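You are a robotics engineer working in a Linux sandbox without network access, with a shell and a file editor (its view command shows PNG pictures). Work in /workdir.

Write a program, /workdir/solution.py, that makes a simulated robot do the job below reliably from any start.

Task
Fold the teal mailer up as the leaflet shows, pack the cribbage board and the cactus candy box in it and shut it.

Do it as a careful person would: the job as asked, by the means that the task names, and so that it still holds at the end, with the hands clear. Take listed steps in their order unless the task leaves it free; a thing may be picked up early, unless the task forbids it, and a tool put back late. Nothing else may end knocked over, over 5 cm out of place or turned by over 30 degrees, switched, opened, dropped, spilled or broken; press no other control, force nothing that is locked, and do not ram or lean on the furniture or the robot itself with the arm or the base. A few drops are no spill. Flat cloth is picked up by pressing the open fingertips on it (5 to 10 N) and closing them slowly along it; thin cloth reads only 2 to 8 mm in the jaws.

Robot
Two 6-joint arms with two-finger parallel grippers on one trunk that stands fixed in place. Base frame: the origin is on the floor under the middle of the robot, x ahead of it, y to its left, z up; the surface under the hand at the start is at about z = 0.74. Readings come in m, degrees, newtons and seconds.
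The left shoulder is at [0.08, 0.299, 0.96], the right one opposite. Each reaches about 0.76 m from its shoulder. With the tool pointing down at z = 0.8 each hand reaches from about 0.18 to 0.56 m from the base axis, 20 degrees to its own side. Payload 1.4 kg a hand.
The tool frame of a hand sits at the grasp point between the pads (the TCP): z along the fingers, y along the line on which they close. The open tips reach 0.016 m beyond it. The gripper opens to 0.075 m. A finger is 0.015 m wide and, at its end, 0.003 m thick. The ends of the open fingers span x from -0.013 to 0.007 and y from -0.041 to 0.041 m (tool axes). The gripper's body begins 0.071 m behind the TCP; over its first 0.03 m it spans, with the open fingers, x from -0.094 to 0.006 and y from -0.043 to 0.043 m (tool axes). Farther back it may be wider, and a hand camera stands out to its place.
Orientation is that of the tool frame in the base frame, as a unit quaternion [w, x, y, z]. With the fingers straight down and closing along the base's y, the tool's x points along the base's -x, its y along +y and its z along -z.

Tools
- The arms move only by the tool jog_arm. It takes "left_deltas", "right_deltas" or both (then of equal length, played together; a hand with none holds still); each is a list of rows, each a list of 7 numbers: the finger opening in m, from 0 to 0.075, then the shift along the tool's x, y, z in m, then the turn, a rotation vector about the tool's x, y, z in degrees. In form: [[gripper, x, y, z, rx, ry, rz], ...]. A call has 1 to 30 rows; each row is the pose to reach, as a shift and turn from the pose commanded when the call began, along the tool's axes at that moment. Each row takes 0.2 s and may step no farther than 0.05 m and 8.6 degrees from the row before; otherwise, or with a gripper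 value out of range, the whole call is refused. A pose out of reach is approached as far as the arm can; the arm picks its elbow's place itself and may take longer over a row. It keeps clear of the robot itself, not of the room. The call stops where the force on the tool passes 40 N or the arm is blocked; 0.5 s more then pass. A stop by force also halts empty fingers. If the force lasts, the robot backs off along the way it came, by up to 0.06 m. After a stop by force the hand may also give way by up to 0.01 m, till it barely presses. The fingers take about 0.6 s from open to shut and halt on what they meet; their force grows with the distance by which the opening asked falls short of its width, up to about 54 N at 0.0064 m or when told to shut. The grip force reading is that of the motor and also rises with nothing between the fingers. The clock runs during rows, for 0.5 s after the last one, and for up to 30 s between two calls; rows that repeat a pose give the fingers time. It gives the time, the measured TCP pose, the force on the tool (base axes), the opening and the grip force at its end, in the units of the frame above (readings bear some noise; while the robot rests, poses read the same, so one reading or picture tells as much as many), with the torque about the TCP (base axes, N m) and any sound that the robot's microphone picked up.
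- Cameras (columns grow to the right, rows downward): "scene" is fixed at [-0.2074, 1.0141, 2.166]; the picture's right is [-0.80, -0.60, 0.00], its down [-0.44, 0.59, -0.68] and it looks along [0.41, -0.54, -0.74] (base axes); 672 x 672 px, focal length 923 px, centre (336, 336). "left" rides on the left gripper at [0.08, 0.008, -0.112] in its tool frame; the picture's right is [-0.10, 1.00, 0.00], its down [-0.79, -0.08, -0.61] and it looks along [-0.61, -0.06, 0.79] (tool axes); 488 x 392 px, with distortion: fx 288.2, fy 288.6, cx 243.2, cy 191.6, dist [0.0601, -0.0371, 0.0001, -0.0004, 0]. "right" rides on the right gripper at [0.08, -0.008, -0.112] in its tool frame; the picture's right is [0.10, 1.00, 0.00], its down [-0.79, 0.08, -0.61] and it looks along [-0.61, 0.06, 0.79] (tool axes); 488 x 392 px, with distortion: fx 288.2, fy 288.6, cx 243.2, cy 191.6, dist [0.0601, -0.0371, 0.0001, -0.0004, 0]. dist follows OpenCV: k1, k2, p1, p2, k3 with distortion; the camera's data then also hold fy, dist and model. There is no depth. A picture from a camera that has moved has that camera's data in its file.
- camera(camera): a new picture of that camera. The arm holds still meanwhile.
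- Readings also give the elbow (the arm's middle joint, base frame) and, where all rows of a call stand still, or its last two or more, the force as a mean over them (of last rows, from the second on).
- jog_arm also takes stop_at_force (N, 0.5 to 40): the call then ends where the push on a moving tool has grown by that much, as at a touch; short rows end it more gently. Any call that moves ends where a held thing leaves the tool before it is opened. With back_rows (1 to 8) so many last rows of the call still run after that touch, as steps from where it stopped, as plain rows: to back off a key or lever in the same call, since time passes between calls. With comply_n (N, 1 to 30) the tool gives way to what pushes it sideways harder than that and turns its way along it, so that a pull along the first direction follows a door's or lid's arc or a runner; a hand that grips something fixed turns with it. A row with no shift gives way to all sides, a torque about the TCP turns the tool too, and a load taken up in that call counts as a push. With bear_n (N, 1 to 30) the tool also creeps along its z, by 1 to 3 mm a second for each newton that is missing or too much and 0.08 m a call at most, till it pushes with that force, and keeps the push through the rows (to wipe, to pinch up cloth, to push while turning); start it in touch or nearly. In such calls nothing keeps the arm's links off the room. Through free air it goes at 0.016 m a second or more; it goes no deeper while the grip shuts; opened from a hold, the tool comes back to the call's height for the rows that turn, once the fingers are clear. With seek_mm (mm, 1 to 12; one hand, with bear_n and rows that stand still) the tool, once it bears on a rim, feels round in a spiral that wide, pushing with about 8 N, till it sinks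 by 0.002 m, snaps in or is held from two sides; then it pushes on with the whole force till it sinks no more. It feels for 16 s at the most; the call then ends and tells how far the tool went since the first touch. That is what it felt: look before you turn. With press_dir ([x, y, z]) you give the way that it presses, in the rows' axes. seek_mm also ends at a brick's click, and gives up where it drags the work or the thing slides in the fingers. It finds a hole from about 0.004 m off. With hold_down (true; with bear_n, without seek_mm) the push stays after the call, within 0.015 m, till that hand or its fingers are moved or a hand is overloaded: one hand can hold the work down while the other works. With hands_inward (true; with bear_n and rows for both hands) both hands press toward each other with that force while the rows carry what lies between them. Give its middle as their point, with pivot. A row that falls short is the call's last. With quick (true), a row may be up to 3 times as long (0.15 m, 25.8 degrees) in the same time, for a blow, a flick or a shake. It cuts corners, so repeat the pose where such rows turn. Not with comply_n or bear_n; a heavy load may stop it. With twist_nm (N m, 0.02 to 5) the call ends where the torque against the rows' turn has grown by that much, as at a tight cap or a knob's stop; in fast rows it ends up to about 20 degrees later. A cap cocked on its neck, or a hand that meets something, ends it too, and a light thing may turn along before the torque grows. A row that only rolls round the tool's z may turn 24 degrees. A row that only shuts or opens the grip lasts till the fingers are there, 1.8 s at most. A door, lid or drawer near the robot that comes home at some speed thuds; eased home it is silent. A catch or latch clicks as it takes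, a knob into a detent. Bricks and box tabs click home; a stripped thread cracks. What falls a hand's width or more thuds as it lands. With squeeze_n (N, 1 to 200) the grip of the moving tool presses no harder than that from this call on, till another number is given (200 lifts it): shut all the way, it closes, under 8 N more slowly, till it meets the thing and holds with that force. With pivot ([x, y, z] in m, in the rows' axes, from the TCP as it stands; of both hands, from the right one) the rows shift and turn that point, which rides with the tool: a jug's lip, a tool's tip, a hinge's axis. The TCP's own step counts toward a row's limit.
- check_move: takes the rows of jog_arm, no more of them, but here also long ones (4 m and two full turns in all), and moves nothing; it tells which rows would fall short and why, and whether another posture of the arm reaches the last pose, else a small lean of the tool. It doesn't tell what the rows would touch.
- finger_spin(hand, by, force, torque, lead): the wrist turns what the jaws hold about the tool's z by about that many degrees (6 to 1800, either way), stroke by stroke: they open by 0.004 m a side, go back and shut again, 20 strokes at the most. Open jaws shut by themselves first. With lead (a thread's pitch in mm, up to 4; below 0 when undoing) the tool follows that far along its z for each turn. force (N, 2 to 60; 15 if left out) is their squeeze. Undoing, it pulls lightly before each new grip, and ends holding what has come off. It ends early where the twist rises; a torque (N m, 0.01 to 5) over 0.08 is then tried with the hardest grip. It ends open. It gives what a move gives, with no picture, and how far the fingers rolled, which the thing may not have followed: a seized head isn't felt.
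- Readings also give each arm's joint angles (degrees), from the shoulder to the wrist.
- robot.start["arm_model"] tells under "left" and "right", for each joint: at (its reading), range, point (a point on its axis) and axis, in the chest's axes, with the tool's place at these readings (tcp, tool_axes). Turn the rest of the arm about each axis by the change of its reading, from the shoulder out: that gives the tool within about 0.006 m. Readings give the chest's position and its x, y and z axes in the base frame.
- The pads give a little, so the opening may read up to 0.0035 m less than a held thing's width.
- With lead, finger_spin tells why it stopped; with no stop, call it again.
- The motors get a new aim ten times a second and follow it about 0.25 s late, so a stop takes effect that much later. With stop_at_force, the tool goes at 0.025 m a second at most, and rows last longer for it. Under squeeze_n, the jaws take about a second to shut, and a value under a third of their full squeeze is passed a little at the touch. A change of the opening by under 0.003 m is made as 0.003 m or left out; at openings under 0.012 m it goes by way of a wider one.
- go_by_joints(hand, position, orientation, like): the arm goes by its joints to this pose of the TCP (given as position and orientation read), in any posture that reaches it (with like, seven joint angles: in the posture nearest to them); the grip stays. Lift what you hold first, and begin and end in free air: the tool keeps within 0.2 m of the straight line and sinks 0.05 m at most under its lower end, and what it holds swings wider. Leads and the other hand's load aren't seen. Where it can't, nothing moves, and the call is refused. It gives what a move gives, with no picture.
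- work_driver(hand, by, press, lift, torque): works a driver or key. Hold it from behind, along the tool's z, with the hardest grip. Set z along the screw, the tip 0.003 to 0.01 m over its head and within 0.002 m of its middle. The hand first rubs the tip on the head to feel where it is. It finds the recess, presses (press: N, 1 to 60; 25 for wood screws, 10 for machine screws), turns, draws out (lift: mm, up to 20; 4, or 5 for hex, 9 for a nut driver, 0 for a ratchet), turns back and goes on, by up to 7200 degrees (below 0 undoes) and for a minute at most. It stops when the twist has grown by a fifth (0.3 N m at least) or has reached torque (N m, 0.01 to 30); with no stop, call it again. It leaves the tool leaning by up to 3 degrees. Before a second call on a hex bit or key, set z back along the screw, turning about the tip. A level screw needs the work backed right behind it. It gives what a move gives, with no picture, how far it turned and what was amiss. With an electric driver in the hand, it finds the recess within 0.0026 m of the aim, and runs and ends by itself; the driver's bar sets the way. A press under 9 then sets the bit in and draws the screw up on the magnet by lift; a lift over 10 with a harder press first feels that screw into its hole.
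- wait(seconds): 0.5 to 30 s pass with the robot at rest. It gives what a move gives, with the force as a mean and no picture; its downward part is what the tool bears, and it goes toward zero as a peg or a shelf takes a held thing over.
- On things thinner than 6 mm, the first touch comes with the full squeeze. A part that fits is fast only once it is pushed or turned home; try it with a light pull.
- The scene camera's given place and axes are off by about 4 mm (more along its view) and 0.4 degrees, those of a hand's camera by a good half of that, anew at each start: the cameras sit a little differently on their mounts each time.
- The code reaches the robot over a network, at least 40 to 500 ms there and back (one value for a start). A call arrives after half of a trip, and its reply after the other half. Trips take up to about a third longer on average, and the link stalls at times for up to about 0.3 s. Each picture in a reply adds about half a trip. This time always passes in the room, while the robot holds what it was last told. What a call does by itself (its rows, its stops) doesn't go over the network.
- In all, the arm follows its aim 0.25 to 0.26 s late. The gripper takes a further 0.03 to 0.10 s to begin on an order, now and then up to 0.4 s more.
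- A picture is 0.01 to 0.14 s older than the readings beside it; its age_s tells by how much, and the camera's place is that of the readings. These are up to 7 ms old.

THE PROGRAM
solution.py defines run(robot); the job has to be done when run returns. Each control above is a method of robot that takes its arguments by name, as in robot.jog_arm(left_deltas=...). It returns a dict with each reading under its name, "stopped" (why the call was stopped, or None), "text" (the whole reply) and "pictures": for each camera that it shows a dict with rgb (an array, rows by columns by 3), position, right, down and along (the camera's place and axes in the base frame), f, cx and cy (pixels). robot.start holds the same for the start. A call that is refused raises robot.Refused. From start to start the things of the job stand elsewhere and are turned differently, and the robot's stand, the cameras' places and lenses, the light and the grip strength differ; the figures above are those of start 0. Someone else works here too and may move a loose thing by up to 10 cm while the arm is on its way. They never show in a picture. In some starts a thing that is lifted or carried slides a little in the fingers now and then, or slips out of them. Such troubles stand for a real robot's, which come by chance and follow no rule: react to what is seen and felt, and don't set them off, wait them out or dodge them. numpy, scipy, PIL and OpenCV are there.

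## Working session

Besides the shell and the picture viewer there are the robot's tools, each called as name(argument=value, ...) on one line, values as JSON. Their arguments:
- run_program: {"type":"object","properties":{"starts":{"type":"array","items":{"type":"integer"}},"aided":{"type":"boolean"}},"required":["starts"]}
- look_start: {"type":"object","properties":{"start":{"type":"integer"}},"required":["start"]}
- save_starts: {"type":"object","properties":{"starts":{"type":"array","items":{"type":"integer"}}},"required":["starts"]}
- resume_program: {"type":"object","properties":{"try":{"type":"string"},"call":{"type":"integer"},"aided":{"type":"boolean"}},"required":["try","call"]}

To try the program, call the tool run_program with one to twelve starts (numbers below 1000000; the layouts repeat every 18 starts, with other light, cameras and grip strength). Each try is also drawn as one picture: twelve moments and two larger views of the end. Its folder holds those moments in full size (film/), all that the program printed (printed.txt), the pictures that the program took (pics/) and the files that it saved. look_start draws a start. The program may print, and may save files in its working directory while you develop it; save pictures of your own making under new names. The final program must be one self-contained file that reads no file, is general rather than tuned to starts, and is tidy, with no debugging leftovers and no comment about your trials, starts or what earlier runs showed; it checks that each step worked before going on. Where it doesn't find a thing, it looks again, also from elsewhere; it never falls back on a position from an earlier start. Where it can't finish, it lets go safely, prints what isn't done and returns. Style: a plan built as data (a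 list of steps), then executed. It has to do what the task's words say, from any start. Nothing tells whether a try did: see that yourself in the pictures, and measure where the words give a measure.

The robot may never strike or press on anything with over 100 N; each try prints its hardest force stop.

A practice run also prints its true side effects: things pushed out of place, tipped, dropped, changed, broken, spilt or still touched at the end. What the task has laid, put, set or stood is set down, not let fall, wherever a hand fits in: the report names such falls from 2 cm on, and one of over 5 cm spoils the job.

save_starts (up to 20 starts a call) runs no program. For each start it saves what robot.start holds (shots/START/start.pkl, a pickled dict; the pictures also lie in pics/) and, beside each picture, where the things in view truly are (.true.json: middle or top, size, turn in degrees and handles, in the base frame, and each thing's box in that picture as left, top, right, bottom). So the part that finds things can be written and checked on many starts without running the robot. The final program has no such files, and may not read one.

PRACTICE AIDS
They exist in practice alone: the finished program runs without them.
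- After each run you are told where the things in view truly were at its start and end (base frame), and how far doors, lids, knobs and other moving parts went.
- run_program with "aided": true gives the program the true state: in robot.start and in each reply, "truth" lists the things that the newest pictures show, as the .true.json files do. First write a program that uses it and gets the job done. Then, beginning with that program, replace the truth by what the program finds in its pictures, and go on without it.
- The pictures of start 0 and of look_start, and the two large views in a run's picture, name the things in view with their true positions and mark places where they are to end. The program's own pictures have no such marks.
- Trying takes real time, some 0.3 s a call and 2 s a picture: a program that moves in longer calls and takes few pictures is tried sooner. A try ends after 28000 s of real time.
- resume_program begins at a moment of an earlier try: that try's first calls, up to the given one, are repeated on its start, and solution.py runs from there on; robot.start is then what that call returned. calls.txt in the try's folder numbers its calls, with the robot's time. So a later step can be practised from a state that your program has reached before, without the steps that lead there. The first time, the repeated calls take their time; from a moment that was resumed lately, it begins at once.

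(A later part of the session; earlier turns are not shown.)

```bash
cd /workdir && wc -l src/p*.py && cat src/p4.py
```

```text
   306 src/p1.py
   332 src/p2.py
   586 src/p3.py
   924 src/p4.py
   110 src/p5.py
  2258 total


# ------------------------------------------------------------------------------------------------- finding the things

NO_FORCE = np.zeros(3)
ASIDE = 335


def rest(hand):
    hand.travel(rest_pose(hand), base=ROOM)


def outlooks(hand):
    """Poses from which a hand's camera sees its half of the table."""
    return [put((x, -310 * hand.side, TABLE + 190), aim(-camera * hand.side, lean))
            for x, camera, lean in ((330, 110, 0), (430, 180, -20), (290, 180, 0), (330, 250, 0), (330, 65, 0))]


def look_around(job, search, hands):
    """Takes pictures from more and more places until `search` finds in them what it seeks."""
    views = []
    for stops in zip(*map(outlooks, hands)):
        for hand, pose in zip(hands, stops):
            hand.travel(pose, base=ROOM)
        views += [job.view(hand) for hand in (*hands, None)]
        if search(views):
            return True
    return False


def survey(job):
    """Finds the mailer, the table's edges, the leaflet's stand and the items."""
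    first = [job.view(hand) for hand in (None, job.left, job.right)]
    job.find_mailer(first, anywhere=True)

    def search(views):
        if len(views) < 6 or not (job.take_in(*views) or job.find_mailer(views, anywhere=True)):
            return False
        views = first + views
        cameras = [job.estimate.camera(view) for view in views]
        job.room.measure(views, cameras)
        for view, camera in zip(views, cameras):
            view.table = job.room.table_in(view, camera)
        return all([job.find_item(item, views) for item in job.items.values()])

    if look_around(job, search, (job.left, job.right)):
        job.done.add('survey')


def seek(job, item):
    """Finds an item that is no longer where it was."""
    hands = job.hands[item.side], job.hands[-item.side]
    if not job.find_item(item, [job.view(hand) for hand in (*hands, None)]):
        if not look_around(job, lambda views: job.find_item(item, views), hands):
            raise Trouble(f'the {item.name} is not to be seen')


# ---------------------------------------------------------------------------------------------------- moving the items

UPRIGHT = (0, 0), (-8, 0), (8, 0)
SLANTED = *UPRIGHT, (0, -8), (0, 8), (0, -14), (0, 14), (-16, 0), (16, 0), (-24, 0), (24, 0), (33, 0), (42, 0)


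def best_grasp(job, item, leans):
    """The strain and the pose, in the item's frame, of the best way to take it across its width."""
    hand, results = job.hands[item.side], []
    for heading in (0, 180):
        for along, across in leans:
            point = max(along - 20, 0), 0, 3 + abs(along) / 8 + abs(across) / 2
            pose = lying(0, 0, heading, 0) @ put(point, aim(0, along, across))
            stages = [[(hand, drawn_back(pose, back), NO_FORCE)] for back in (0, 40, 85)]
            results.append((job.strain(item.pose, stages) + (along / 60) ** 2 + (across / 25) ** 2, pose))
    return min(results, key=lambda result: result[0])


def approach(job, item, choose):
    """Brings a hand near the pose that `choose` gives in the item's frame and makes sure that the item is there."""
    for _ in range(4):
        hand, pose, before = job.hands[item.side], choose(), item.pose
        hand.travel(drawn_back(pose, 85), 75, before)
        if not job.find_item(item, [job.view(hand)], item.floor):
            seek(job, item)
        elif (apart(before, item.pose) < (25, 15)).all():
            return hand, pose
    raise Trouble(f'the {item.name} is not where it seemed to be')


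def check_held(hand, item):
    if abs(hand.opening - item.size[1]) > 5:
        hand.load = None
        hand.go(gap=item.size[1] + 9)
        hand.go(drawn_back(hand.goal(), 70))
        seek(hand.job, item)
        raise Trouble(f'the {item.name} is not in the hand')


def pick_up(job, item, choose):
    """Takes an item; returns the hand and its pose in the item's frame."""
    hand, grasp = approach(job, item, choose)
    hand.go([drawn_back(grasp, 45), drawn_back(grasp, 25)], base=item.pose)
    hand.go(grasp, base=item.pose, speed=10, learn=False)
    hand.go(gap=item.size[1] - 10, hold=4)
    check_held(hand, item)
    hand.load = item, grasp
    hand.go(shift(35 * Z) @ grasp, base=item.pose, speed=15)
    check_held(hand, item)
    return hand, grasp


def set_down(hand, pose):
    """Lowers the item in the hand to that pose in the room and lets go."""
    item, grasp = hand.load
    hand.go(shift(12 * Z) @ pose @ grasp, base=ROOM, speed=20)
    check_held(hand, item)
    hand.go(shift(-2 * Z) @ pose @ grasp, base=ROOM, speed=5, learn=False)
    hand.go(gap=item.size[1] + 9, hold=3)
    item.place, item.floor, hand.load = place_of(pose), pose[2, 3], None
    hand.go(drawn_back(pose @ grasp, 85), base=ROOM)


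def pull_in(job, item):
    """Draws an item that lies too far off to be grasped nearer, with a fingertip on its top."""
    def choose():
        hand = job.hands[item.side]
        inward = unit(apply(inv(item.pose), hand.arm.points[0]) * (1, 1, 0))
        spot = np.r_[np.clip(inward[:2] * (150, 8), (-35, -8), (35, 8)), item.size[2]]
        camera = np.degrees(np.arctan2(inward[1], inward[0]))
        aims = [aim(camera + way, *lean * inward[:2]) for lean in (30, 38, 45, 52, 57) for way in (-90, 90)]
        return min((touch(spot, each, -Z) for each in aims),
                   key=lambda pose: job.strain(item.pose, [[(hand, pose, -6 * Z)]]) + .3 * pose[2, 2])

    hand, pose = approach(job, item, choose)
    pose = item.pose @ pose
    way = unit((np.array([380, -430 * hand.side, 0]) - pose[:3, 3]) * (1, 1, 0))
    hand.contact = np.zeros(3)
    hand.go(shift(15 * Z) @ pose, 0, base=ROOM, hold=3)
    hand.go(pose, force=-6 * Z, base=ROOM, speed=5)
    hand.go([pose, shift(150 * way) @ pose], force=3 * way - 6 * Z, base=ROOM, speed=12)
    hand.go(force=-3 * Z, base=ROOM, hold=0)
    hand.go(shift(60 * Z) @ hand.at(), force=NO_FORCE, base=ROOM)
    item.place[:2] += 150 * way[:2]
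    seek(job, item)


def parking_place(job, item, hand, grasp):
    """A free place beside the room that the mailer needs, where a hand can set an item down with that grasp."""
    room, rim = job.room, block(*np.outer(item.size[:2] + (0, 40), (-.5, 0, .5)), [0])
    blank = apply(job.box, np.insert(OUTLINE[::2, 1:3], 2, 0, 1))
    others = [other for other in job.items.values() if other is not item]

    def crowding(place):
        points = apply(lying(*place), rim)
        margins = [points[:, 0].min() - room.front, room.left - points[:, 1].max(), points[:, 1].min() - room.right,
                   abs(points[:, 1]).min() - ASIDE + 20, room.stand_distance(points).min() - 60,
                   cdist(points, blank).min(), *(other.distance(points).min() for other in others)]
        return shortfall(np.array(margins) / 25) + norm((place - (340, -410 * hand.side, 0)) / (400, 400, 200)) ** 2

    def cost(option):
        place, pose = option
        stages = [[(hand, drawn_back(grasp, back), NO_FORCE)] for back in (0, 85)]
        return crowding(place) + job.strain(pose, stages) + apart(pose, item.pose)[1] / 1000

    places = sorted(block(range(300, 490, 30), -hand.side * np.arange(370, 520, 20), (0, -30, 30)), key=crowding)
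    return min(((place, lying(*place + heading * Z)) for place in places[:30] for heading in (0, 180)), key=cost)[1]


def is_aside(job, item):
    if item.packed or item.place is None:
        return item.packed
    return abs(apply(item.pose, item.shape[0])[:, 1]).min() > ASIDE and best_grasp(job, item, UPRIGHT)[0] < .3


def put_aside(job, item):
    if best_grasp(job, item, SLANTED)[0] > 1.5:
        return pull_in(job, item)
    hand, grasp = pick_up(job, item, lambda: best_grasp(job, item, SLANTED)[1])
    target = parking_place(job, item, hand, grasp)
    hand.travel(shift(35 * Z) @ grasp, base=target)
    set_down(hand, target)
    if not job.find_item(item, [job.view(hand)]):
        seek(job, item)


def pack(job, item):
    """Lays an item in the middle of the mailer, on what is in it already."""
    release(job)
    if best_grasp(job, item, UPRIGHT)[0] > 1:
        return put_aside(job, item)
    floor = CARD + sum(other.size[2] for other in job.items.values() if other.packed)
    hand, grasp = pick_up(job, item, lambda: best_grasp(job, item, UPRIGHT)[1])
    tilt = frame(turn(X, 9), (0, 3, floor + item.size[1] / 2 * np.sin(rad(9))))
    inside = min((tilt @ lying(0, 0, heading, 0) for heading in (0, 180)),
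                 key=lambda pose: -hand.side * (pose @ grasp)[0, 0])
    hand.go(shift(100 * Z) @ grasp, base=item.pose)
    hand.travel(shift((hand.side * 150, -35, 105 - floor)) @ inside @ grasp)
    check_held(hand, item)
    hand.look()
    hand.go(shift((0, -13, 90 - floor)) @ inside @ grasp)
    set_down(hand, job.box @ inside)
    job.estimate.move_box(4, 2)
    view = job.view(hand)
    job.take_in(view)
    hand.go(shift((hand.side * 150, -35, 20)) @ hand.goal())
    rest(hand)
    if not job.find_item(item, [view], TABLE + floor):
        seek(job, item)


# ------------------------------------------------------------------------------------------------- sliding the blank

def blank_way(job, goal):
    """Places through which the blank can slide to `goal` without meeting the stand or the items."""
    start, rim = place_of(job.box), np.insert(OUTLINE[::3, 1:3], 2, 0, 1)
    goal = np.r_[goal[:2], start[2] + wrap(goal[2] - start[2])]

    def way(via):
        return np.concatenate([np.linspace(a, b, 2 + int((abs(b - a) / (15, 15, 5)).max()))[1:]
                               for a, b in ((start, via), (via, goal))])

    def cost(places):
        points = np.array([apply(lying(*place), rim) for place in places])
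        gaps = [job.room.stand_distance(points) - 10, *(item.distance(points) for item in job.items.values())]
        astray = places[:, 0] - np.clip(places[:, 0], min(start[0], goal[0]) - 20, max(start[0], 460))
        crowding = sum(shortfall(gap.min(1) / np.clip(gap[-1].min(), 5, 20)) for gap in gaps)
        return len(places) + 20 * crowding + astray @ astray / 200

    detours = job.random.normal(0, (50, 50, abs(goal[2] - start[2]) / 2), (80, 3)) * np.linspace(0, 1.5, 80)[:, None]
    return np.r_[[start], min(map(way, (start + goal) / 2 + detours), key=cost)]


def sliding_lean(hand, points):
    """A hand that slides the blank leans toward its shoulder, the more the farther it reaches."""
    inward = (hand.arm.points[0] - points)[..., :2]
    return unit(inward) * np.clip((norm(inward, axis=-1, keepdims=True) - 420) / 4, 0, 30)


def sliding_spots(job, way):
    """The spots of the blank on which the two hands can press for most of the way, and that part of the way."""
    grid = block(range(-195, 200, 26), range(-39, 260, 26), [CARD])
    spots = grid[np.min([outside(panel, grid) for name, panel in PANELS.items() if 'front' not in name], 0) < -12]
    tracks = np.array([apply(lying(*place), spots) for place in way])
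    free = (tracks[..., 0] > job.room.front + 25) & (job.room.stand_distance(tracks) > 110)
    reaches = [norm((tracks - hand.arm.points[0])[..., :2], axis=2) for hand in (job.left, job.right)]
    nearest = [282 + job.room.berth - 2.8 * sliding_lean(hand, tracks)[..., 0] for hand in (job.left, job.right)]
    left, right = (free & (reach > 220) & (reach < 540) & (tracks[..., 0] > x) for reach, x in zip(reaches, nearest))
    fits = left[:, :, None] & right[:, None] & (tracks[:, :, None, 1] - tracks[:, None, :, 1] > 190)
    counts = np.cumprod(fits, 0).sum(0)
    balance = np.minimum(cdist(spots, spots), 280) - norm(spots[:, None] + spots - 80 * Y, axis=2) / 2
    stretch = np.add.outer(*(np.maximum(reach[0] - 420, 0) for reach in reaches))
    pair = np.unravel_index((counts + (balance - stretch) / 300).argmax(), counts.shape)
    if counts[pair] < 2:
        raise Trouble('the blank is out of reach')
    return dict(zip((job.left, job.right), spots[list(pair)])), way[:counts[pair]]


def slide_blank(job):
    """Slides the blank with two fingertips toward the place where its front wall is lifted."""
    spots, way = sliding_spots(job, blank_way(job, pinch_place(job)))

    def at(hand, place, height=0):
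        point = apply(lying(*place), spots[hand] + height * Z)
        return put(point, aim(180 + 10 * hand.side, *sliding_lean(hand, point)))

    def pushes(hand):
        steps = np.diff([at(hand, place)[:3, 3] for place in way], axis=0)
        return np.r_[steps[:1], steps] / np.maximum(norm(np.r_[steps[:1], steps], axis=1), 3)[:, None] * 3.6 - 6 * Z

    for hand in spots:
        if hand.gap:
            rest(hand)
    for hand in spots:
        hand.contact = np.zeros(3)
        hand.travel(at(hand, way[0], 50), 0, ROOM)
    for hand in spots:
        hand.look(needed=True)
    way = way + np.outer(np.linspace(1, 0, len(way)), (place_of(job.box) - way[0] + 180) % 360 - 180)
    job.send(*(hand.plan(at(hand, way[0], 5), base=ROOM) for hand in spots))
    job.send(*(hand.plan(at(hand, way[0]), force=-6 * Z, base=ROOM, speed=5) for hand in spots))
    spots = {hand: np.r_[hand.point()[:2], CARD] for hand in spots}
    job.send(*(hand.plan([at(hand, place) for place in way], force=pushes(hand), base=ROOM, rows=2) for hand in spots))
    job.send(*(hand.plan(hand.at(), force=-6 * Z, base=ROOM, hold=0) for hand in spots))
    was, now = (np.array(points)[:, :2] @ (1, 1j) for points in
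                (list(spots.values()), [hand.at()[:3, 3] for hand in spots]))
    spin = unit(np.diff(now) / np.diff(was))[0]
    middle = now.mean() - spin * was.mean()
    job.estimate.move_box(10, 4, (middle.real, middle.imag, np.angle(spin, deg=True)))
    job.send(*(hand.plan(shift(70 * Z) @ hand.at(), force=NO_FORCE, base=ROOM) for hand in spots))
    job.inspect((job.left, job.right, None), {})


# ------------------------------------------------------------------------------------------------- holding the mailer

class Grip(namedtuple('Grip', 'crease x height lean camera')):
    """A way to hold the mailer, by a wall or its ear, with the fingers on its faces."""

    def at(self, angle):
        """The hand's pose when the wall stands at that angle."""
        way = 1 if self.crease == 'back' else -1
        hinge = frame(turn(X, way * (angle - 90)), (0, way * HALF_WIDTH, CARD / 2))
        return hinge @ put((self.x, 0, self.height), aim(self.camera, self.lean))


def wall_grip(side, x, height, lean):
    return Grip('front', side * x, height, side * lean, 90 - 90 * side)


def ear_grip(side):
    return Grip('back', side * 109, 37, side * 30, 90 + 90 * side)


def take_hold(hand, grip):
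    job = hand.job

    def angle():
        return np.clip(job.angles[grip.crease] + 6 * (grip.crease == 'back'), 58, 90)

    hand.contact = np.zeros(3)
    hand.travel(drawn_back(grip.at(angle()), 65), 30)
    hand.look(needed=True)
    hand.go(drawn_back(grip.at(angle()), 50))
    hand.go(grip.at(angle()), speed=18)
< truncated lines 329-591 >
...([put(right.point() + step, aim(0, 0, -2)) for step in ((0, -4, 10), (0, -10, 85))], 40, NO_FORCE)
    job.estimate.move_box(6, 3)
    job.estimate.expect('front', 82, 6)
    job.estimate.expect('lid', 0, 2)
    job.inspect((right, left, None), *outcomes('back', 52, 8, [0, 25]))
    rest(right)


def set_back_wall(job):
    overbend(job.left, ear_grip(-1), (380, 20, -90), 143, [])


# --------------------------------------------------------------------------------------------------- ears and wings

def between(angle, angles, values):
    return [np.interp(angle, angles, column) for column in np.transpose(values)]


def fold_in(hand, name, key, grip, usual, top, seconds):
    """Pushes an ear or a wing far beyond its place and waits there. `key` gives pose and force for each angle."""
    job, hand.contact = hand.job, np.zeros(3)
    start = min(job.angles[name], 60) - 20
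    station(hand.other, grip, usual, [(drawn_back(key(start)[0], 60), NO_FORCE), *map(key, (start, 62, 110, top))])
    hand.travel(drawn_back(key(start)[0], 70), 0)
    hand.look(needed=True)
    hand.go([drawn_back(key(start)[0], 45), key(start)[0]], speed=20)
    job.estimate.expect(name, 60, 40)
    for part in np.array_split(np.linspace(start + 20, top, 10), 3):
        follow(hand, [key(angle) for angle in part], speed=10)
    job.wait(seconds)
    hand.go([key(angle)[0] for angle in (125, 100, 75)] + [drawn_back(key(70)[0], 70)], force=NO_FORCE, speed=15)
    job.inspect((hand, hand.other, None), *outcomes(name, 88, 7, [60, 30, 0]))
    rest(hand)


def holding(side):
    """The grip on the front wall with which the other hand keeps the mailer while that side is worked on."""
    return wall_grip(-1, 55, 32, 33) if side > 0 else wall_grip(1, 40, 40, 35)


def fold_ear(job, side, wall):
    hand, way = job.hands[side], 1 if wall == 'back' else -1
    name = f'{hand.name} {wall} ear'
    aims = {'front': ((340, -10, -28), (320, -26, -10), (312, -36, -2)),
            'back': ((250, -54, 3), (280, -52, -7), (339, -26, -24))}[wall]
    usual = {'right back ear': (350, -40, -98), 'right front ear': (360, -30, -78),
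             'left back ear': (380, 50, -92), 'left front ear': (380, 50, -100)}[name]

    def key(angle):
        force = np.interp(angle, (0, 25, 50, 85), (0, 3, 3, 1.5))
        return pushing({**job.angles, name: angle}, name, side * 122, way * (HALF_WIDTH + 22),
                       hand.aim(*between(angle, (-10, 65, 148), aims)), force)

    fold_in(hand, name, key, holding(side), usual, 148, 6)


def fold_wing(job, side):
    hand = job.hands[side]
    name, aims = f'{hand.name} wing', ((226, -35, -7), (264, -39, -15), (268, -42, -36))

    def key(angle):
        lid = np.interp(angle, (-5, 20, 45, 75, 110, 142), (0, 13, 21, 19, 6, -2))
        return pushing({'back': 90, 'lid': lid, name: angle}, name, side * 119, RIM + 58,
                       hand.aim(*between(angle, (-20, 60, 150), aims)), np.interp(angle, (0, 40, 140), (0, 2.5, 3)))

    usual = (335, -85, -64) if side > 0 else (325, 79, -114)
    fold_in(hand, name, key, wall_grip(-side, 40, 40, 35), usual, 150, 8)


# ------------------------------------------------------------------------------------------------------- the side walls

def side_angles(hand, outer, top, inner):
    return {f'{hand.name} outer': outer, f'{hand.name} top': top, f'{hand.name} inner': inner}


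def side_states(hand):
    """How a side flap can be after it has been rolled: with its tab in the slot, sprung back, or fallen."""
    return [side_angles(hand, *state) for state in
            (((90, 3), (75, 10), (105, 10)), ((52, 10), (50, 10), (62, 12)), ((20, 12), (3, 5), (3, 5)))]


def expect_side(hand, *beliefs):
    for crease, belief in side_angles(hand, *beliefs).items():
        hand.job.estimate.expect(crease, *belief)


def look_at_side(hand, *beliefs):
    expect_side(hand, *beliefs)
    hand.job.estimate.move_box(5, 3)
    hand.look()


def under_side(hand, x, z):
    return touch((hand.side * x, -8, z), hand.aim(270, -52, 0), -Z)


def lifting_side(hand, outer, bow):
    t = np.clip((outer - 30) / 60, 0, 1)
    return lifting(side_angles(hand, outer, bow, bow), f'{hand.name} inner', (hand.side * 219.5, -8), -hand.side * X,
                   25, hand.aim(270, 17 * t - 52, -28 * t), .8)


def rolling_side(hand, angle, lean):
    """The pose and the force of the inner finger on the inner wall, when that is bent by an angle in all."""
    angles, wall = side_angles(hand, 90, angle / 2, angle / 2), f'{hand.name} inner'
    pose = put(on_panel(angles, wall, hand.side * 195, -3, -1.5), hand.aim(270, -lean, -32), hand.side * 26.5 * Y)
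    return pose, 1.5 * panel_frame(angles, wall)[:3, 2]


def astride(hand, x, z, lean, gap):
    """The pose with the outer fingertip at x and z, and the other one toward the middle of the mailer."""
    return put((hand.side * x, -3, z), hand.aim(270, -lean, -32), -hand.side * gap / 2 * Y)


def raise_flat_side(hand):
    """The other hand tips the mailer, so that a fingertip gets under the side flap and sweeps it up and over."""
    job, holder = hand.job, hand.other
    hand.travel(under_side(hand, 250, 60), 0)
    hand.look(needed=True)
    held = holder.goal()
    job.send(holder.plan(tilted(held, -7 * hand.side), force=NO_FORCE, rate=3), hand.plan(under_side(hand, 238, 20)))
    hand.go([under_side(hand, 235, 4), under_side(hand, 197, 4)], speed=15)
    holder.go(held, force=-5 * Z, rate=3)
    expect_side(hand, *[(45, 30)] * 3)
    follow(hand, [lifting_side(hand, outer, min(outer / 5, 11)) for outer in range(15, 91, 15)], speed=15)
    look_at_side(hand, (90, 5), (10, 8), (10, 8))
    hand.contact = hand.side * 26.5 * Y
    hand.go(rolling_side(hand, 30, 35)[0], [50], speed=4, hold=2)
    follow(hand, [rolling_side(hand, *key) for key in ((50, 35), (70, 33), (90, 25))], speed=10)


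def raise_bent_side(hand):
    """The outer finger pushes a side flap that has sprung back upright again."""
    start = astride(hand, 102 + 36 / np.tan(rad(hand.job.angles[f'{hand.name} outer'])), 36, 35, 65)
    hand.travel(drawn_back(start, 70), 65)
    hand.look(needed=True)
    expect_side(hand, *[(60, 30)] * 3)
    hand.go([drawn_back(start, 50), start, astride(hand, 90.5, 40, 35, 65)], speed=10)


def roll_side(job, side):
    """Rolls a side flap over the ears between the fingers and works its tab into the slot.

    Till one side is locked, the other hand has to keep the back wall upright, or its ear would be in the way.
    """
    hand, holder = job.hands[side], job.hands[-side]
    keys = [(under_side(hand, 238, 4), NO_FORCE), lifting_side(hand, 45, 9), lifting_side(hand, 90, 11),
            rolling_side(hand, 70, 33), (astride(hand, 84.5, 12, 0, 0), NO_FORCE)]
    grip, usual = (ear_grip(-1), (375, 50, -90)) if side > 0 else (holding(side), (380, 30, -95))
    station(holder, grip, usual, keys, [(side * 197, -8), (side * HALF_LENGTH, -20)])
    hand.contact = np.zeros(3)
    (raise_flat_side if job.angles[f'{hand.name} outer'] < 30 else raise_bent_side)(hand)
    hand.contact = side * 26.5 * Y
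    look_at_side(hand, (90, 5), (60, 20), (35, 20))
    for z, lean in ((40, 15), (28, 6), (20, 0)):
        hand.go(astride(hand, 90.5, z, lean, 50), [50], -1.5 * Z, speed=10)
    hand.contact, job.sounds = np.zeros(3), ''
    hand.go([astride(hand, 90.5, 20, 0, gap) for gap in (42, 34)], (42, 34), NO_FORCE, speed=3, hold=3)
    look_at_side(hand, (90, 5), (85, 10), (68, 10))
    for gaps in ((26, 18), (13,)):
        hand.go([astride(hand, 90.5, 20, 0, gap) for gap in gaps], gaps, speed=3, hold=3)
    hand.go(gap=9.5, hold=5)
    hand.go([astride(hand, 84.5, z, lean, 0) for z, lean in ((20, -4), (16, 4), (12, 0))], speed=3, rate=2)
    hand.go(gap=26, hold=2)
    hand.go([shift(75 * Z) @ hand.goal(), shift(75 * Z) @ drawn_back(hand.goal(), 40)])
    inspect_side(hand)
    rest(hand)


def press_tab(job, side):
    """Presses on the top of a side wall whose tab is in its slot, so that the tab clicks and goes right home."""
    hand = job.hands[side]

    def over(z):
        return put((side * 80, 0, z), hand.aim(180, 0, -20))

    hand.contact = np.zeros(3)
    if side < 0:
        release(job, [[(hand, over(z), -14 * Z)] for z in (68, 110)])
    hand.travel(over(105), 0)
    inspect_side(hand)
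    if is_rolled(job, side):
        hand.go(over(80))
        hand.go(over(68), speed=6, hold=0, learn=False)
        hand.go(force=-14 * Z, hold=2)
        if not is_locked(job, side) and 'click' not in job.sounds:
            hand.go(force=-20 * Z, hold=2)
        hand.go(over(110), force=NO_FORCE)
        inspect_side(hand)
        if is_locked(job, side):
            job.done.add(('tab', side))
    rest(hand)


def inspect_side(hand):
    """Notes the click of a tab, and looks at how the side wall stands."""
    job = hand.job
    if 'click' in job.sounds:
        job.sounds, ears = '', {f'{hand.name} {wall} ear': 90 for wall in ('front', 'back')}
        for crease, angle in {**side_angles(hand, 90, 88, 91), **ears, 'front': 89, 'back': 89}.items():
            job.estimate.fix(crease, angle)
    if is_locked(job, hand.side):
        hand.look()
    else:
        job.inspect((hand, hand.other, None), *side_states(hand))


def is_locked(job, side):
    return f'{job.hands[side].name} top' in job.estimate.fixed


def is_pressed(job, side):
    return ('tab', side) in job.done


def is_rolled(job, side):
    outer, top, inner = (job.angles[crease] for crease in side_angles(job.hands[side], 0, 0, 0))
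    return is_locked(job, side) or outer > 78 and top + inner > 160


# -------------------------------------------------------------------------------------------------------------- the lid

def lid_frame(lid):
    return panel_frame({'back': 90, 'lid': lid}, 'lid')


def flap_point(lid, flap, *point):
    return on_panel({'back': 90, 'lid': lid, 'flap': flap}, 'flap', *point)


def lid_aim(roll, lean):
    return turn(X, roll) @ aim(180, -lean)


def bearing(force, slant):
    """A force downward, slanted toward the back."""
    return -force * turn(X, slant) @ Z


def on_flap(lid, flap, roll):
    return put(flap_point(lid, flap, -30, 247, CARD / 2), lid_aim(roll, 12))


def fork(lid, flap, roll, gap, off=0):
    """The pose with the near fingertip on the tuck flap."""
    return put(flap_point(lid, flap, -10, 249, -off), lid_aim(roll, 10), (0, -gap / 2, 1.2))


def lid_stages(job):
    poses = on_flap(0, 0, 18), on_flap(8, 70, 78), fork(0, 65, 6, 70, 30), fork(12, 134, -11, 28), fork(70, 134, 47, 28)
    return [[(job.left, pose, -3 * Z)] for pose in poses]


def crease_flap(job):
    """Takes the tuck flap by its faces and rolls it forward, bearing down so that the mailer stays."""
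    hand = job.left
    release(job, lid_stages(job), (372, 50, -92))
    lid, flap = job.angles['lid'], job.angles['flap']
    hand.contact = np.zeros(3)
    hand.travel(drawn_back(on_flap(lid, flap, lid + flap + 18), 45), 45)
    hand.look(needed=True)
    hand.go(on_flap(lid, flap, lid + flap + 7))
    hand.go(gap=0, hold=3)
    if not 1 < hand.opening < 4.5:
        raise Trouble('the hand has missed the tuck flap')
    job.estimate.expect('flap', 40, 25)
    hand.go([on_flap(lid, flap, lid + flap) for lid, flap in ((5, 12), (7, 28), (8, 48), (8, 70))],
            force=bearing(3, 10), speed=12, rate=4)
    job.wait(8)
    hand.go([on_flap(4, 52, 56), on_flap(0, 36, 36)], force=NO_FORCE, speed=12, rate=4)

    def far_finger(lid, flap, roll, off=0):
        return put(flap_point(lid, flap, -25, 248, -off), lid_aim(roll, 12), (0, 22, 1.5))

    hand.contact = 22 * Y
    hand.go(gap=26, hold=2)
    hand.go(far_finger(0, 36, 36, 4), [44], speed=6, hold=2)
    hand.go(far_finger(0, 36, 10, 1), rate=4)
    follow(hand, [(far_finger(*key[:3]), bearing(*key[3:])) for key in (
        (11, 42, 8, 3, 5), (18, 52, 10, 4.5, 20), (21, 65, 15, 5, 27), (22, 80, 22, 5.3, 26), (20, 95, 20, 5.5, 24),
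        (18, 108, 16, 5.8, 24))], speed=6)
    job.wait(8)
    hand.go([far_finger(12, 80, 14), far_finger(5, 60, 12, 8), far_finger(5, 60, 12, 35)], force=NO_FORCE, speed=12)
    job.estimate.move_box(3, 1.5)
    job.estimate.expect('lid', 3, 4)
    job.inspect((hand, job.right, None), *outcomes('flap', 64, 8, [40, 15]))


def lid_under_finger(hand):
    """The lid's angle, and the distance from its hinge, where the far fingertip touches it."""
    _, y, z = hand.point(hand.opening / 2 * Y) - (0, HALF_WIDTH, WALL + CARD / 2)
    return np.degrees(np.arctan2(-y, z)) + 1.5, np.hypot(y, z)


def fold_flap_under(hand):
    """The near finger pushes the tuck flap down; then the jaws fold it against the lid."""
    job = hand.job
    hand.contact = -20 * Y
    hand.travel(shift(30 * Z) @ fork(job.angles['lid'], job.angles['flap'], 6, 70, 3), 70)
    hand.look(needed=True)
    lid, flap = min(job.angles['lid'], 55), job.angles['flap']
    hand.go([fork(lid, flap, 6, 70, 10), fork(lid, flap, 6, 70, 3)], speed=8)
    job.estimate.expect('lid', 45, 40)
    job.estimate.expect('flap', 90, 30)
    lid = max(lid, 12)
    for keys in (((max(flap, 88), 18, 66, 3, 12), (max(flap, 106), 14, 60, 3.6, 20)),
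                 ((110, 8, 47, 3.6, 20), (112, 4, 37, 3.5, 20)),
                 ((120, 0, 34, 3, 15), (127, 0, 31, 2.5, 8), (134, 0, 28, 2, 0))):
        follow(hand, [(fork(lid, flap, lid / 2 - 17 + roll, gap), bearing(*force)) for flap, roll, gap, *force in keys],
               [key[2] for key in keys], speed=4, rate=3, hold=3)


def shut_lid(job):
    """Folds the tuck flap under between the fingers, swings it in behind the front wall and presses the lid down."""
    hand = job.left
    release(job)
    fold_flap_under(hand)
    lid = lid_under_finger(hand)[0]
    held = inv(job.box @ lid_frame(lid)) @ hand.at()
    hand.contact = 14 * Y
    while lid < 85 and (short := 69 - lid_under_finger(hand)[0]) > 2:
        before, lid = lid, lid + min(short, 45)
        hand.go([lid_frame(angle) @ held for angle in np.linspace(before, lid, 4)[1:]], force=bearing(3, 18), speed=8)
    spot = apply(hand.goal(), (0, 14, 1.5))
    hand.contact = 30 * Y
    hand.go([put(spot, lid_aim(roll, 10), (0, gap / 2, 1.5)) for roll, gap in ((32, 34), (16, 48), (2, 70))],
            [34, 48, 70], bearing(3, -5), speed=4, rate=3, hold=2)
    job.estimate.move_box(5, 2)
    job.estimate.expect('lid', 67, 7)
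    job.estimate.expect('flap', 105, 7)
    hand.look()
    radius = max(lid_under_finger(hand)[1], 58)
    hand.go([put(apply(lid_frame(lid), (-10, RIM + radius, 0)), lid_aim(0, 10), (0, 35, 1.5)) for lid in (80, 89)],
            force=-4 * Z, speed=6)
    hand.go(force=-12 * Z, hold=3)
    job.wait(3)
    hand.go(shift(80 * Z) @ hand.goal(), force=NO_FORCE, speed=10)
    rest(hand)
    job.estimate.move_box(4, 2)
    job.inspect((hand, job.right, None), {'lid': (90, 3), 'flap': (88, 3)}, {'lid': (62, 10), 'flap': (105, 10)},
                *({'lid': (lid, 10), 'flap': (80, 15)} for lid in (10, 40)))
```

```bash
cd /workdir && sed -n 325,595p src/p4.py
```

```text
    if not 1 < hand.opening < 4.5:
        raise Trouble(f'the {hand.name} hand has missed the {grip.crease} wall')


def bent(hand, angle):
    """The pose in which a hand has the wall that it holds at that angle."""
    return hand.grip.at(angle) @ inv(hand.grip.at(hand.bend)) @ hand.goal()


def carry(hand, place):
    """Slides the mailer to a place by the wall in the hand, which ends upright."""
    job, start = hand.job, hand.job.box
    end = lying(*place, start[2, 3])
    hand.go(force=-1.5 * Z, hold=0)
    hand.go([blend(start, end, t) @ bent(hand, (1 - t) * hand.bend + t * 90) for t in (.25, .5, .75, 1)],
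            base=ROOM, speed=14, rate=4)
    hand.bend = 90
    job.estimate.move_box(6, 3, place)
    if hand.grip.crease not in job.estimate.fixed:
        job.estimate.expect(hand.grip.crease, 90, 4)
    hand.look()


def let_go(hand):
    job, crease = hand.job, hand.grip.crease
    if hand.force.any():
        hand.go(force=NO_FORCE, hold=0)
    hand.go(gap=30, hold=2)
    hand.grip = None
    hand.go(drawn_back(hand.goal(), 70))
    job.estimate.move_box(3, 1.5)
    if crease not in job.estimate.fixed:
        job.estimate.expect(crease, 80, 8)


def release(job, stages=(), usual=(350, 20, -90)):
    """Leaves the mailer standing free at a place that suits those stages."""
    for hand in job.hands.values():
        if hand.grip:
            carry(hand, job.best_place(usual, [[(hand, hand.goal(), NO_FORCE)], *stages], [(0, -HALF_WIDTH)]))
            let_go(hand)
            hand.look()
            rest(hand)


def station(holder, grip, usual, keys, supports=()):
    """Has one hand hold the mailer down at a place that suits the other hand's key poses and forces."""
    job, held = holder.job, (holder, grip.at(90), -5 * Z)
    if holder.grip != grip:
        release(job, [[held], [(holder, drawn_back(grip.at(80), 65), NO_FORCE)]])
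        take_hold(holder, grip)
    stages = [[held, (holder.other, *key)] for key in keys]
    carry(holder, job.best_place(usual, stages, [(0, -HALF_WIDTH), *supports]))
    holder.go(force=-5 * Z, hold=0)


def tilted(pose, degrees):
    """A pose that rides with the mailer when that is tipped about the left or right edge of its base."""
    edge, tip = np.sign(degrees) * HALF_LENGTH * X, turn(Y, degrees)
    return frame(tip, edge - tip @ edge) @ pose


def pushing(angles, name, x, y, orientation, force):
    """The pose and the force with which the shut fingertips push on a spot of a panel's outer face."""
    normal = panel_frame(angles, name)[:3, 2]
    return touch(on_panel(angles, name, x, y), orientation, normal), force * normal


def lifting(angles, name, edge, inward, reach, orientation, force):
    """The same for fingers that lie under a panel's edge, their tips `reach` beyond it."""
    axes, along = panel_frame(angles, name)[:3, :3], orientation[:, 2]
    point = on_panel(angles, name, *edge) + reach * (along if along @ axes[:, 2] < 0 else axes @ inward)
    return touch(point, orientation, axes[:, 2]), force * axes[:, 2]


def follow(hand, keys, gap=None, **options):
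    """Moves a hand through key poses, each with its force."""
    hand.go([pose for pose, _ in keys], gap, [force for _, force in keys], **options)


def outcomes(crease, expected, doubt, others):
    return [{crease: (expected, doubt)}, *({crease: (angle, 10)} for angle in others)]


# ----------------------------------------------------------------------------------------------- front and back wall

PINCH_X = -25


def heel(gap):
    """The outer face of the finger that stands on the base."""
    return (gap / 2 + 3) * Y


def on_heel(y, roll, gap, height=CARD, lean=0):
    return put((PINCH_X, y, height), aim(180, lean, roll), heel(gap))


def pinch_place(job):
    stages = [[(job.left, on_heel(-40, roll, 60), -19 * Z)] for roll in (-22, 0, 40)]
    return job.best_place((378, 60, -66), stages, [(PINCH_X, -RIM - 8)])


def is_in_place(job):
    angle = job.angles['front']
    return angle > 45 or (apart(job.box, lying(*pinch_place(job))) < ((18, 6) if angle < 5 else (45, 12))).all()


def roll_up(hand, y, rolls, gaps, lean):
    """Rolls the hand about the finger on the base while the jaws close, so that the other finger lifts the wall."""
    hand.contact = heel(gaps[0])
    for part in np.linspace(0, 1, 7)[1:].reshape(3, 2):
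        widths = np.interp(part, (0, 1), gaps)
        hand.go([on_heel(y - 4 * t, np.interp(t, (0, 1), rolls), width + 2, lean=lean * t)
                 for t, width in zip(part, widths)], widths, torque=-400 * X, rate=2.5)
    y = hand.point(heel(gaps[1] + 2))[1]
    hand.go(on_heel(y, rolls[1] - 22, gaps[1] + 2), force=-8 * Z, torque=NO_FORCE, hold=0)
    hand.go(on_heel(y + 2, rolls[1] - 22, 75), 75, hold=2)
    hand.go(on_heel(y + 4, 0, 75, CARD + 8), force=NO_FORCE)


def stand_on_base(hand, behind, force):
    y = behind + 3 - HALF_WIDTH
    hand.contact = heel(75)
    hand.go(on_heel(y, -1, 75, CARD + 4), 75)
    hand.go(on_heel(y, -1, 75), force=-force * Z, speed=5, hold=0)
    return y


def over_front_wall(job):
    """Brings the left hand over the front wall, unless it is there."""
    hand, above = job.left, on_heel(-37, -1, 75, 30)
    if (apart(hand.goal(), above) > (35, 10)).any():
        if job.right.point()[0] < 200:
            rest(job.right)
        hand.travel(shift(30 * Z) @ above, 75)
        hand.look(needed=True)
        hand.go(above)
        hand.look(needed=True)
    return hand


def pinch_flat_wall(hand):
    """One finger pushes against the flat wall's edge, while the other stands on the base."""
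    def at_edge(y, z):
        return put((PINCH_X, y - RIM, z), aim(180, 0, -4), hand.contact)

    hand.contact = -37.5 * Y
    hand.go(at_edge(-6, 5), 75)
    hand.look()
    hand.go(at_edge(-6, -1), force=-2 * Z, speed=5, hold=0)
    hand.go(at_edge(9, -1), force=(0, 2, -2), speed=5)
    y, hand.contact = hand.point(heel(75))[1], 28 * Y
    hand.go(on_heel(y, -2.3, 75), force=-19 * Z, hold=0)
    hand.go(force=(0, 5, -19), hold=0)
    hand.go(on_heel(y, -2.3, 75), 69, hold=2)
    roll_up(hand, y - 2, (-2.3, 28), (69, 61), 0)
    hand.job.estimate.move_box(0, 0, place_of(hand.job.box @ shift(6 * Y)))


def pinch_front_wall(job):
    """Lifts the front wall by its edge; each stroke leaves it standing a little higher."""
    hand = over_front_wall(job)
    angle = job.angles['front']
    if angle < 5:
        pinch_flat_wall(hand)
    else:
        y, gap = stand_on_base(hand, 11, 18), WALL * np.cos(rad(angle)) + 6
        hand.go(force=(0, 3, -18), hold=0)
        hand.go(on_heel(y - 1, -1, gap + 2), gap, hold=3)
        roll_up(hand, y - 2, (0, 40), (gap, gap - 11), -8)
    job.estimate.move_box(4, 2)
    job.inspect((hand, job.right), {'front': (angle + 11, 9)})


def raise_front_wall(job):
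    """Shuts the jaws on the slanting front wall, which turns it upright."""
    hand = over_front_wall(job)
    y, gap = stand_on_base(hand, 7, 15), WALL * np.cos(rad(job.angles['front'])) + 7
    hand.go(on_heel(y, -1, gap), gap, hold=2)
    for part in np.linspace(0, 1, 7)[1:].reshape(3, 2):
        hand.go([on_heel(4.5 - HALF_WIDTH, 2 + 8 * t, gap * (1 - t) + 3) for t in part], gap * (1 - part),
                speed=3, hold=2)
    crease, hand.contact = np.array([PINCH_X, -HALF_WIDTH, CARD / 2]), np.zeros(3)
    hand.go(put(crease, aim(180, 0, 21), 3 * Z), force=-10 * Z, torque=-400 * X, rate=2.5)
    hand.go(put(crease, aim(180), 3 * Z), force=-5 * Z, torque=NO_FORCE, rate=2.5)
    hand.go(gap=30, hold=3)
    hand.go(put(crease + 80 * Z, aim(180)), force=NO_FORCE)
    job.estimate.move_box(8, 3, place_of(job.box @ shift(5 * Y)))
    job.inspect((hand, job.right), *outcomes('front', 58, 8, [35]))


def overbend(hand, grip, usual, top, stages, supports=(), **options):
    """Bends a wall far beyond upright and waits, so that it springs back no farther than nearly upright."""
    job = hand.job
    release(job)
    take_hold(hand, grip)
    stages = [*stages, *([(hand, grip.at(angle), NO_FORCE)] for angle in (90, top))]
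    carry(hand, job.best_place(usual, stages, [(0, -HALF_WIDTH), *supports]))
    poses = [bent(hand, angle) for angle in (85, *np.linspace(90, top, 5)[1:])]
    hand.go(poses[1:], rate=4, **options)
    job.wait(12)
    hand.go(poses[-2::-1], force=NO_FORCE, torque=NO_FORCE, rate=4)
    let_go(hand)
    job.estimate.move_box(5, 3)
    job.inspect((hand, hand.other), *outcomes(grip.crease, 81, 6, [60]))


def back_wall_keys():
    """The left fingertip's way from under the tuck flap, down the lid, to the back wall's outer face."""
    keys = []
    for k, (back, lid, y, force) in enumerate([(25, 12, 0, .5), (42, 18, 0, .5), (58, 16, 195, 1), (70, 10, 150, 1),
                                               (80, 5, 103, 2.5), (102, 0, 103, 2.5)], 1):
        angles, t = {'back': back, 'lid': lid}, min(1, k / 4)
        orientation = aim(290 - 28 * t, 6 * t - 57, 34 * t - 18)
        pose, push = (pushing(angles, 'lid' if y > RIM else 'back', -60, y, orientation, force) if y else
                      lifting(angles, 'flap', (-72.6, 224), X, 26, orientation, force))
        keys.append((shift(3 * Z) @ pose, push))
    return keys


def beside_flap(x, z, y=228):
    return touch((x, y, z), aim(290, -57, -18), -Z)


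def back_wall_stages(job):
    keys = [(beside_flap(-110, 4), NO_FORCE), (beside_flap(-48, 4), NO_FORCE), *back_wall_keys()[1::2]]
    return [[(job.right, wall_grip(1, 30, 5, 0).at(90), -22 * Z), (job.left, *key)] for key in keys]


def set_front_wall(job):
    overbend(job.left, wall_grip(-1, 30, 19.5, 14), (375, 60, -68), 143, back_wall_stages(job), [(30, -HALF_WIDTH)],
             force=-2 * Z, torque=-150 * X)


def raise_back_wall(job):
    """One hand tips the blank, then presses its base down, while the other gets under the lid and sweeps it up."""
    left, right, keys = job.left, job.right, back_wall_keys()
    left.contact = np.zeros(3)
    left.travel(beside_flap(-190, 70, 215), 0)
    take_hold(right, wall_grip(1, 30, 22, 0))
    carry(right, job.best_place((375, 60, -68), back_wall_stages(job), [(30, -HALF_WIDTH)]))
    left.look()
    held = right.goal()
    if job.angles['back'] < 15:
        job.send(right.plan(tilted(held, 11), rate=3), left.plan(beside_flap(-110, 30)))
        left.go([beside_flap(-95, 4), beside_flap(-48, 4)], speed=15)
        right.go(tilted(held, 1), rate=3)
        job.estimate.move_box(4, 2, place_of(job.box @ lying(5, 0, -1, 0)))
    else:
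        left.go([beside_flap(-110, 4), beside_flap(-48, 4)], speed=15)
    right.contact, right.grip = -18 * Y, None
    right.go(put((30, -33, 14), aim(0, 0, -2), right.contact), 30, hold=2)
    right.go(put((30, -33, CARD), aim(0, 0, -2), right.contact), speed=6, hold=0, learn=False)
    right.go(force=-22 * Z, hold=0)
    follow(left, keys, speed=15)
    job.wait(4)
    away = [frame(keys[-1][0][:3, :3], point) for point in ((-62, 76, 52), (-150, 135, 80))]
    left.go(away, force=NO_FORCE, speed=20)
    right.go([put(right.point() + step, aim(0, 0, -2)) for step in ((0, -4, 10), (0, -10, 85))], 40, NO_FORCE)
    job.estimate.move_box(6, 3)
    job.estimate.expect('front', 82, 6)
    job.estimate.expect('lid', 0, 2)
    job.inspect((right, left, None), *outcomes('back', 52, 8, [0, 25]))
    rest(right)


def set_back_wall(job):
    overbend(job.left, ear_grip(-1), (380, 20, -90), 143, [])
```

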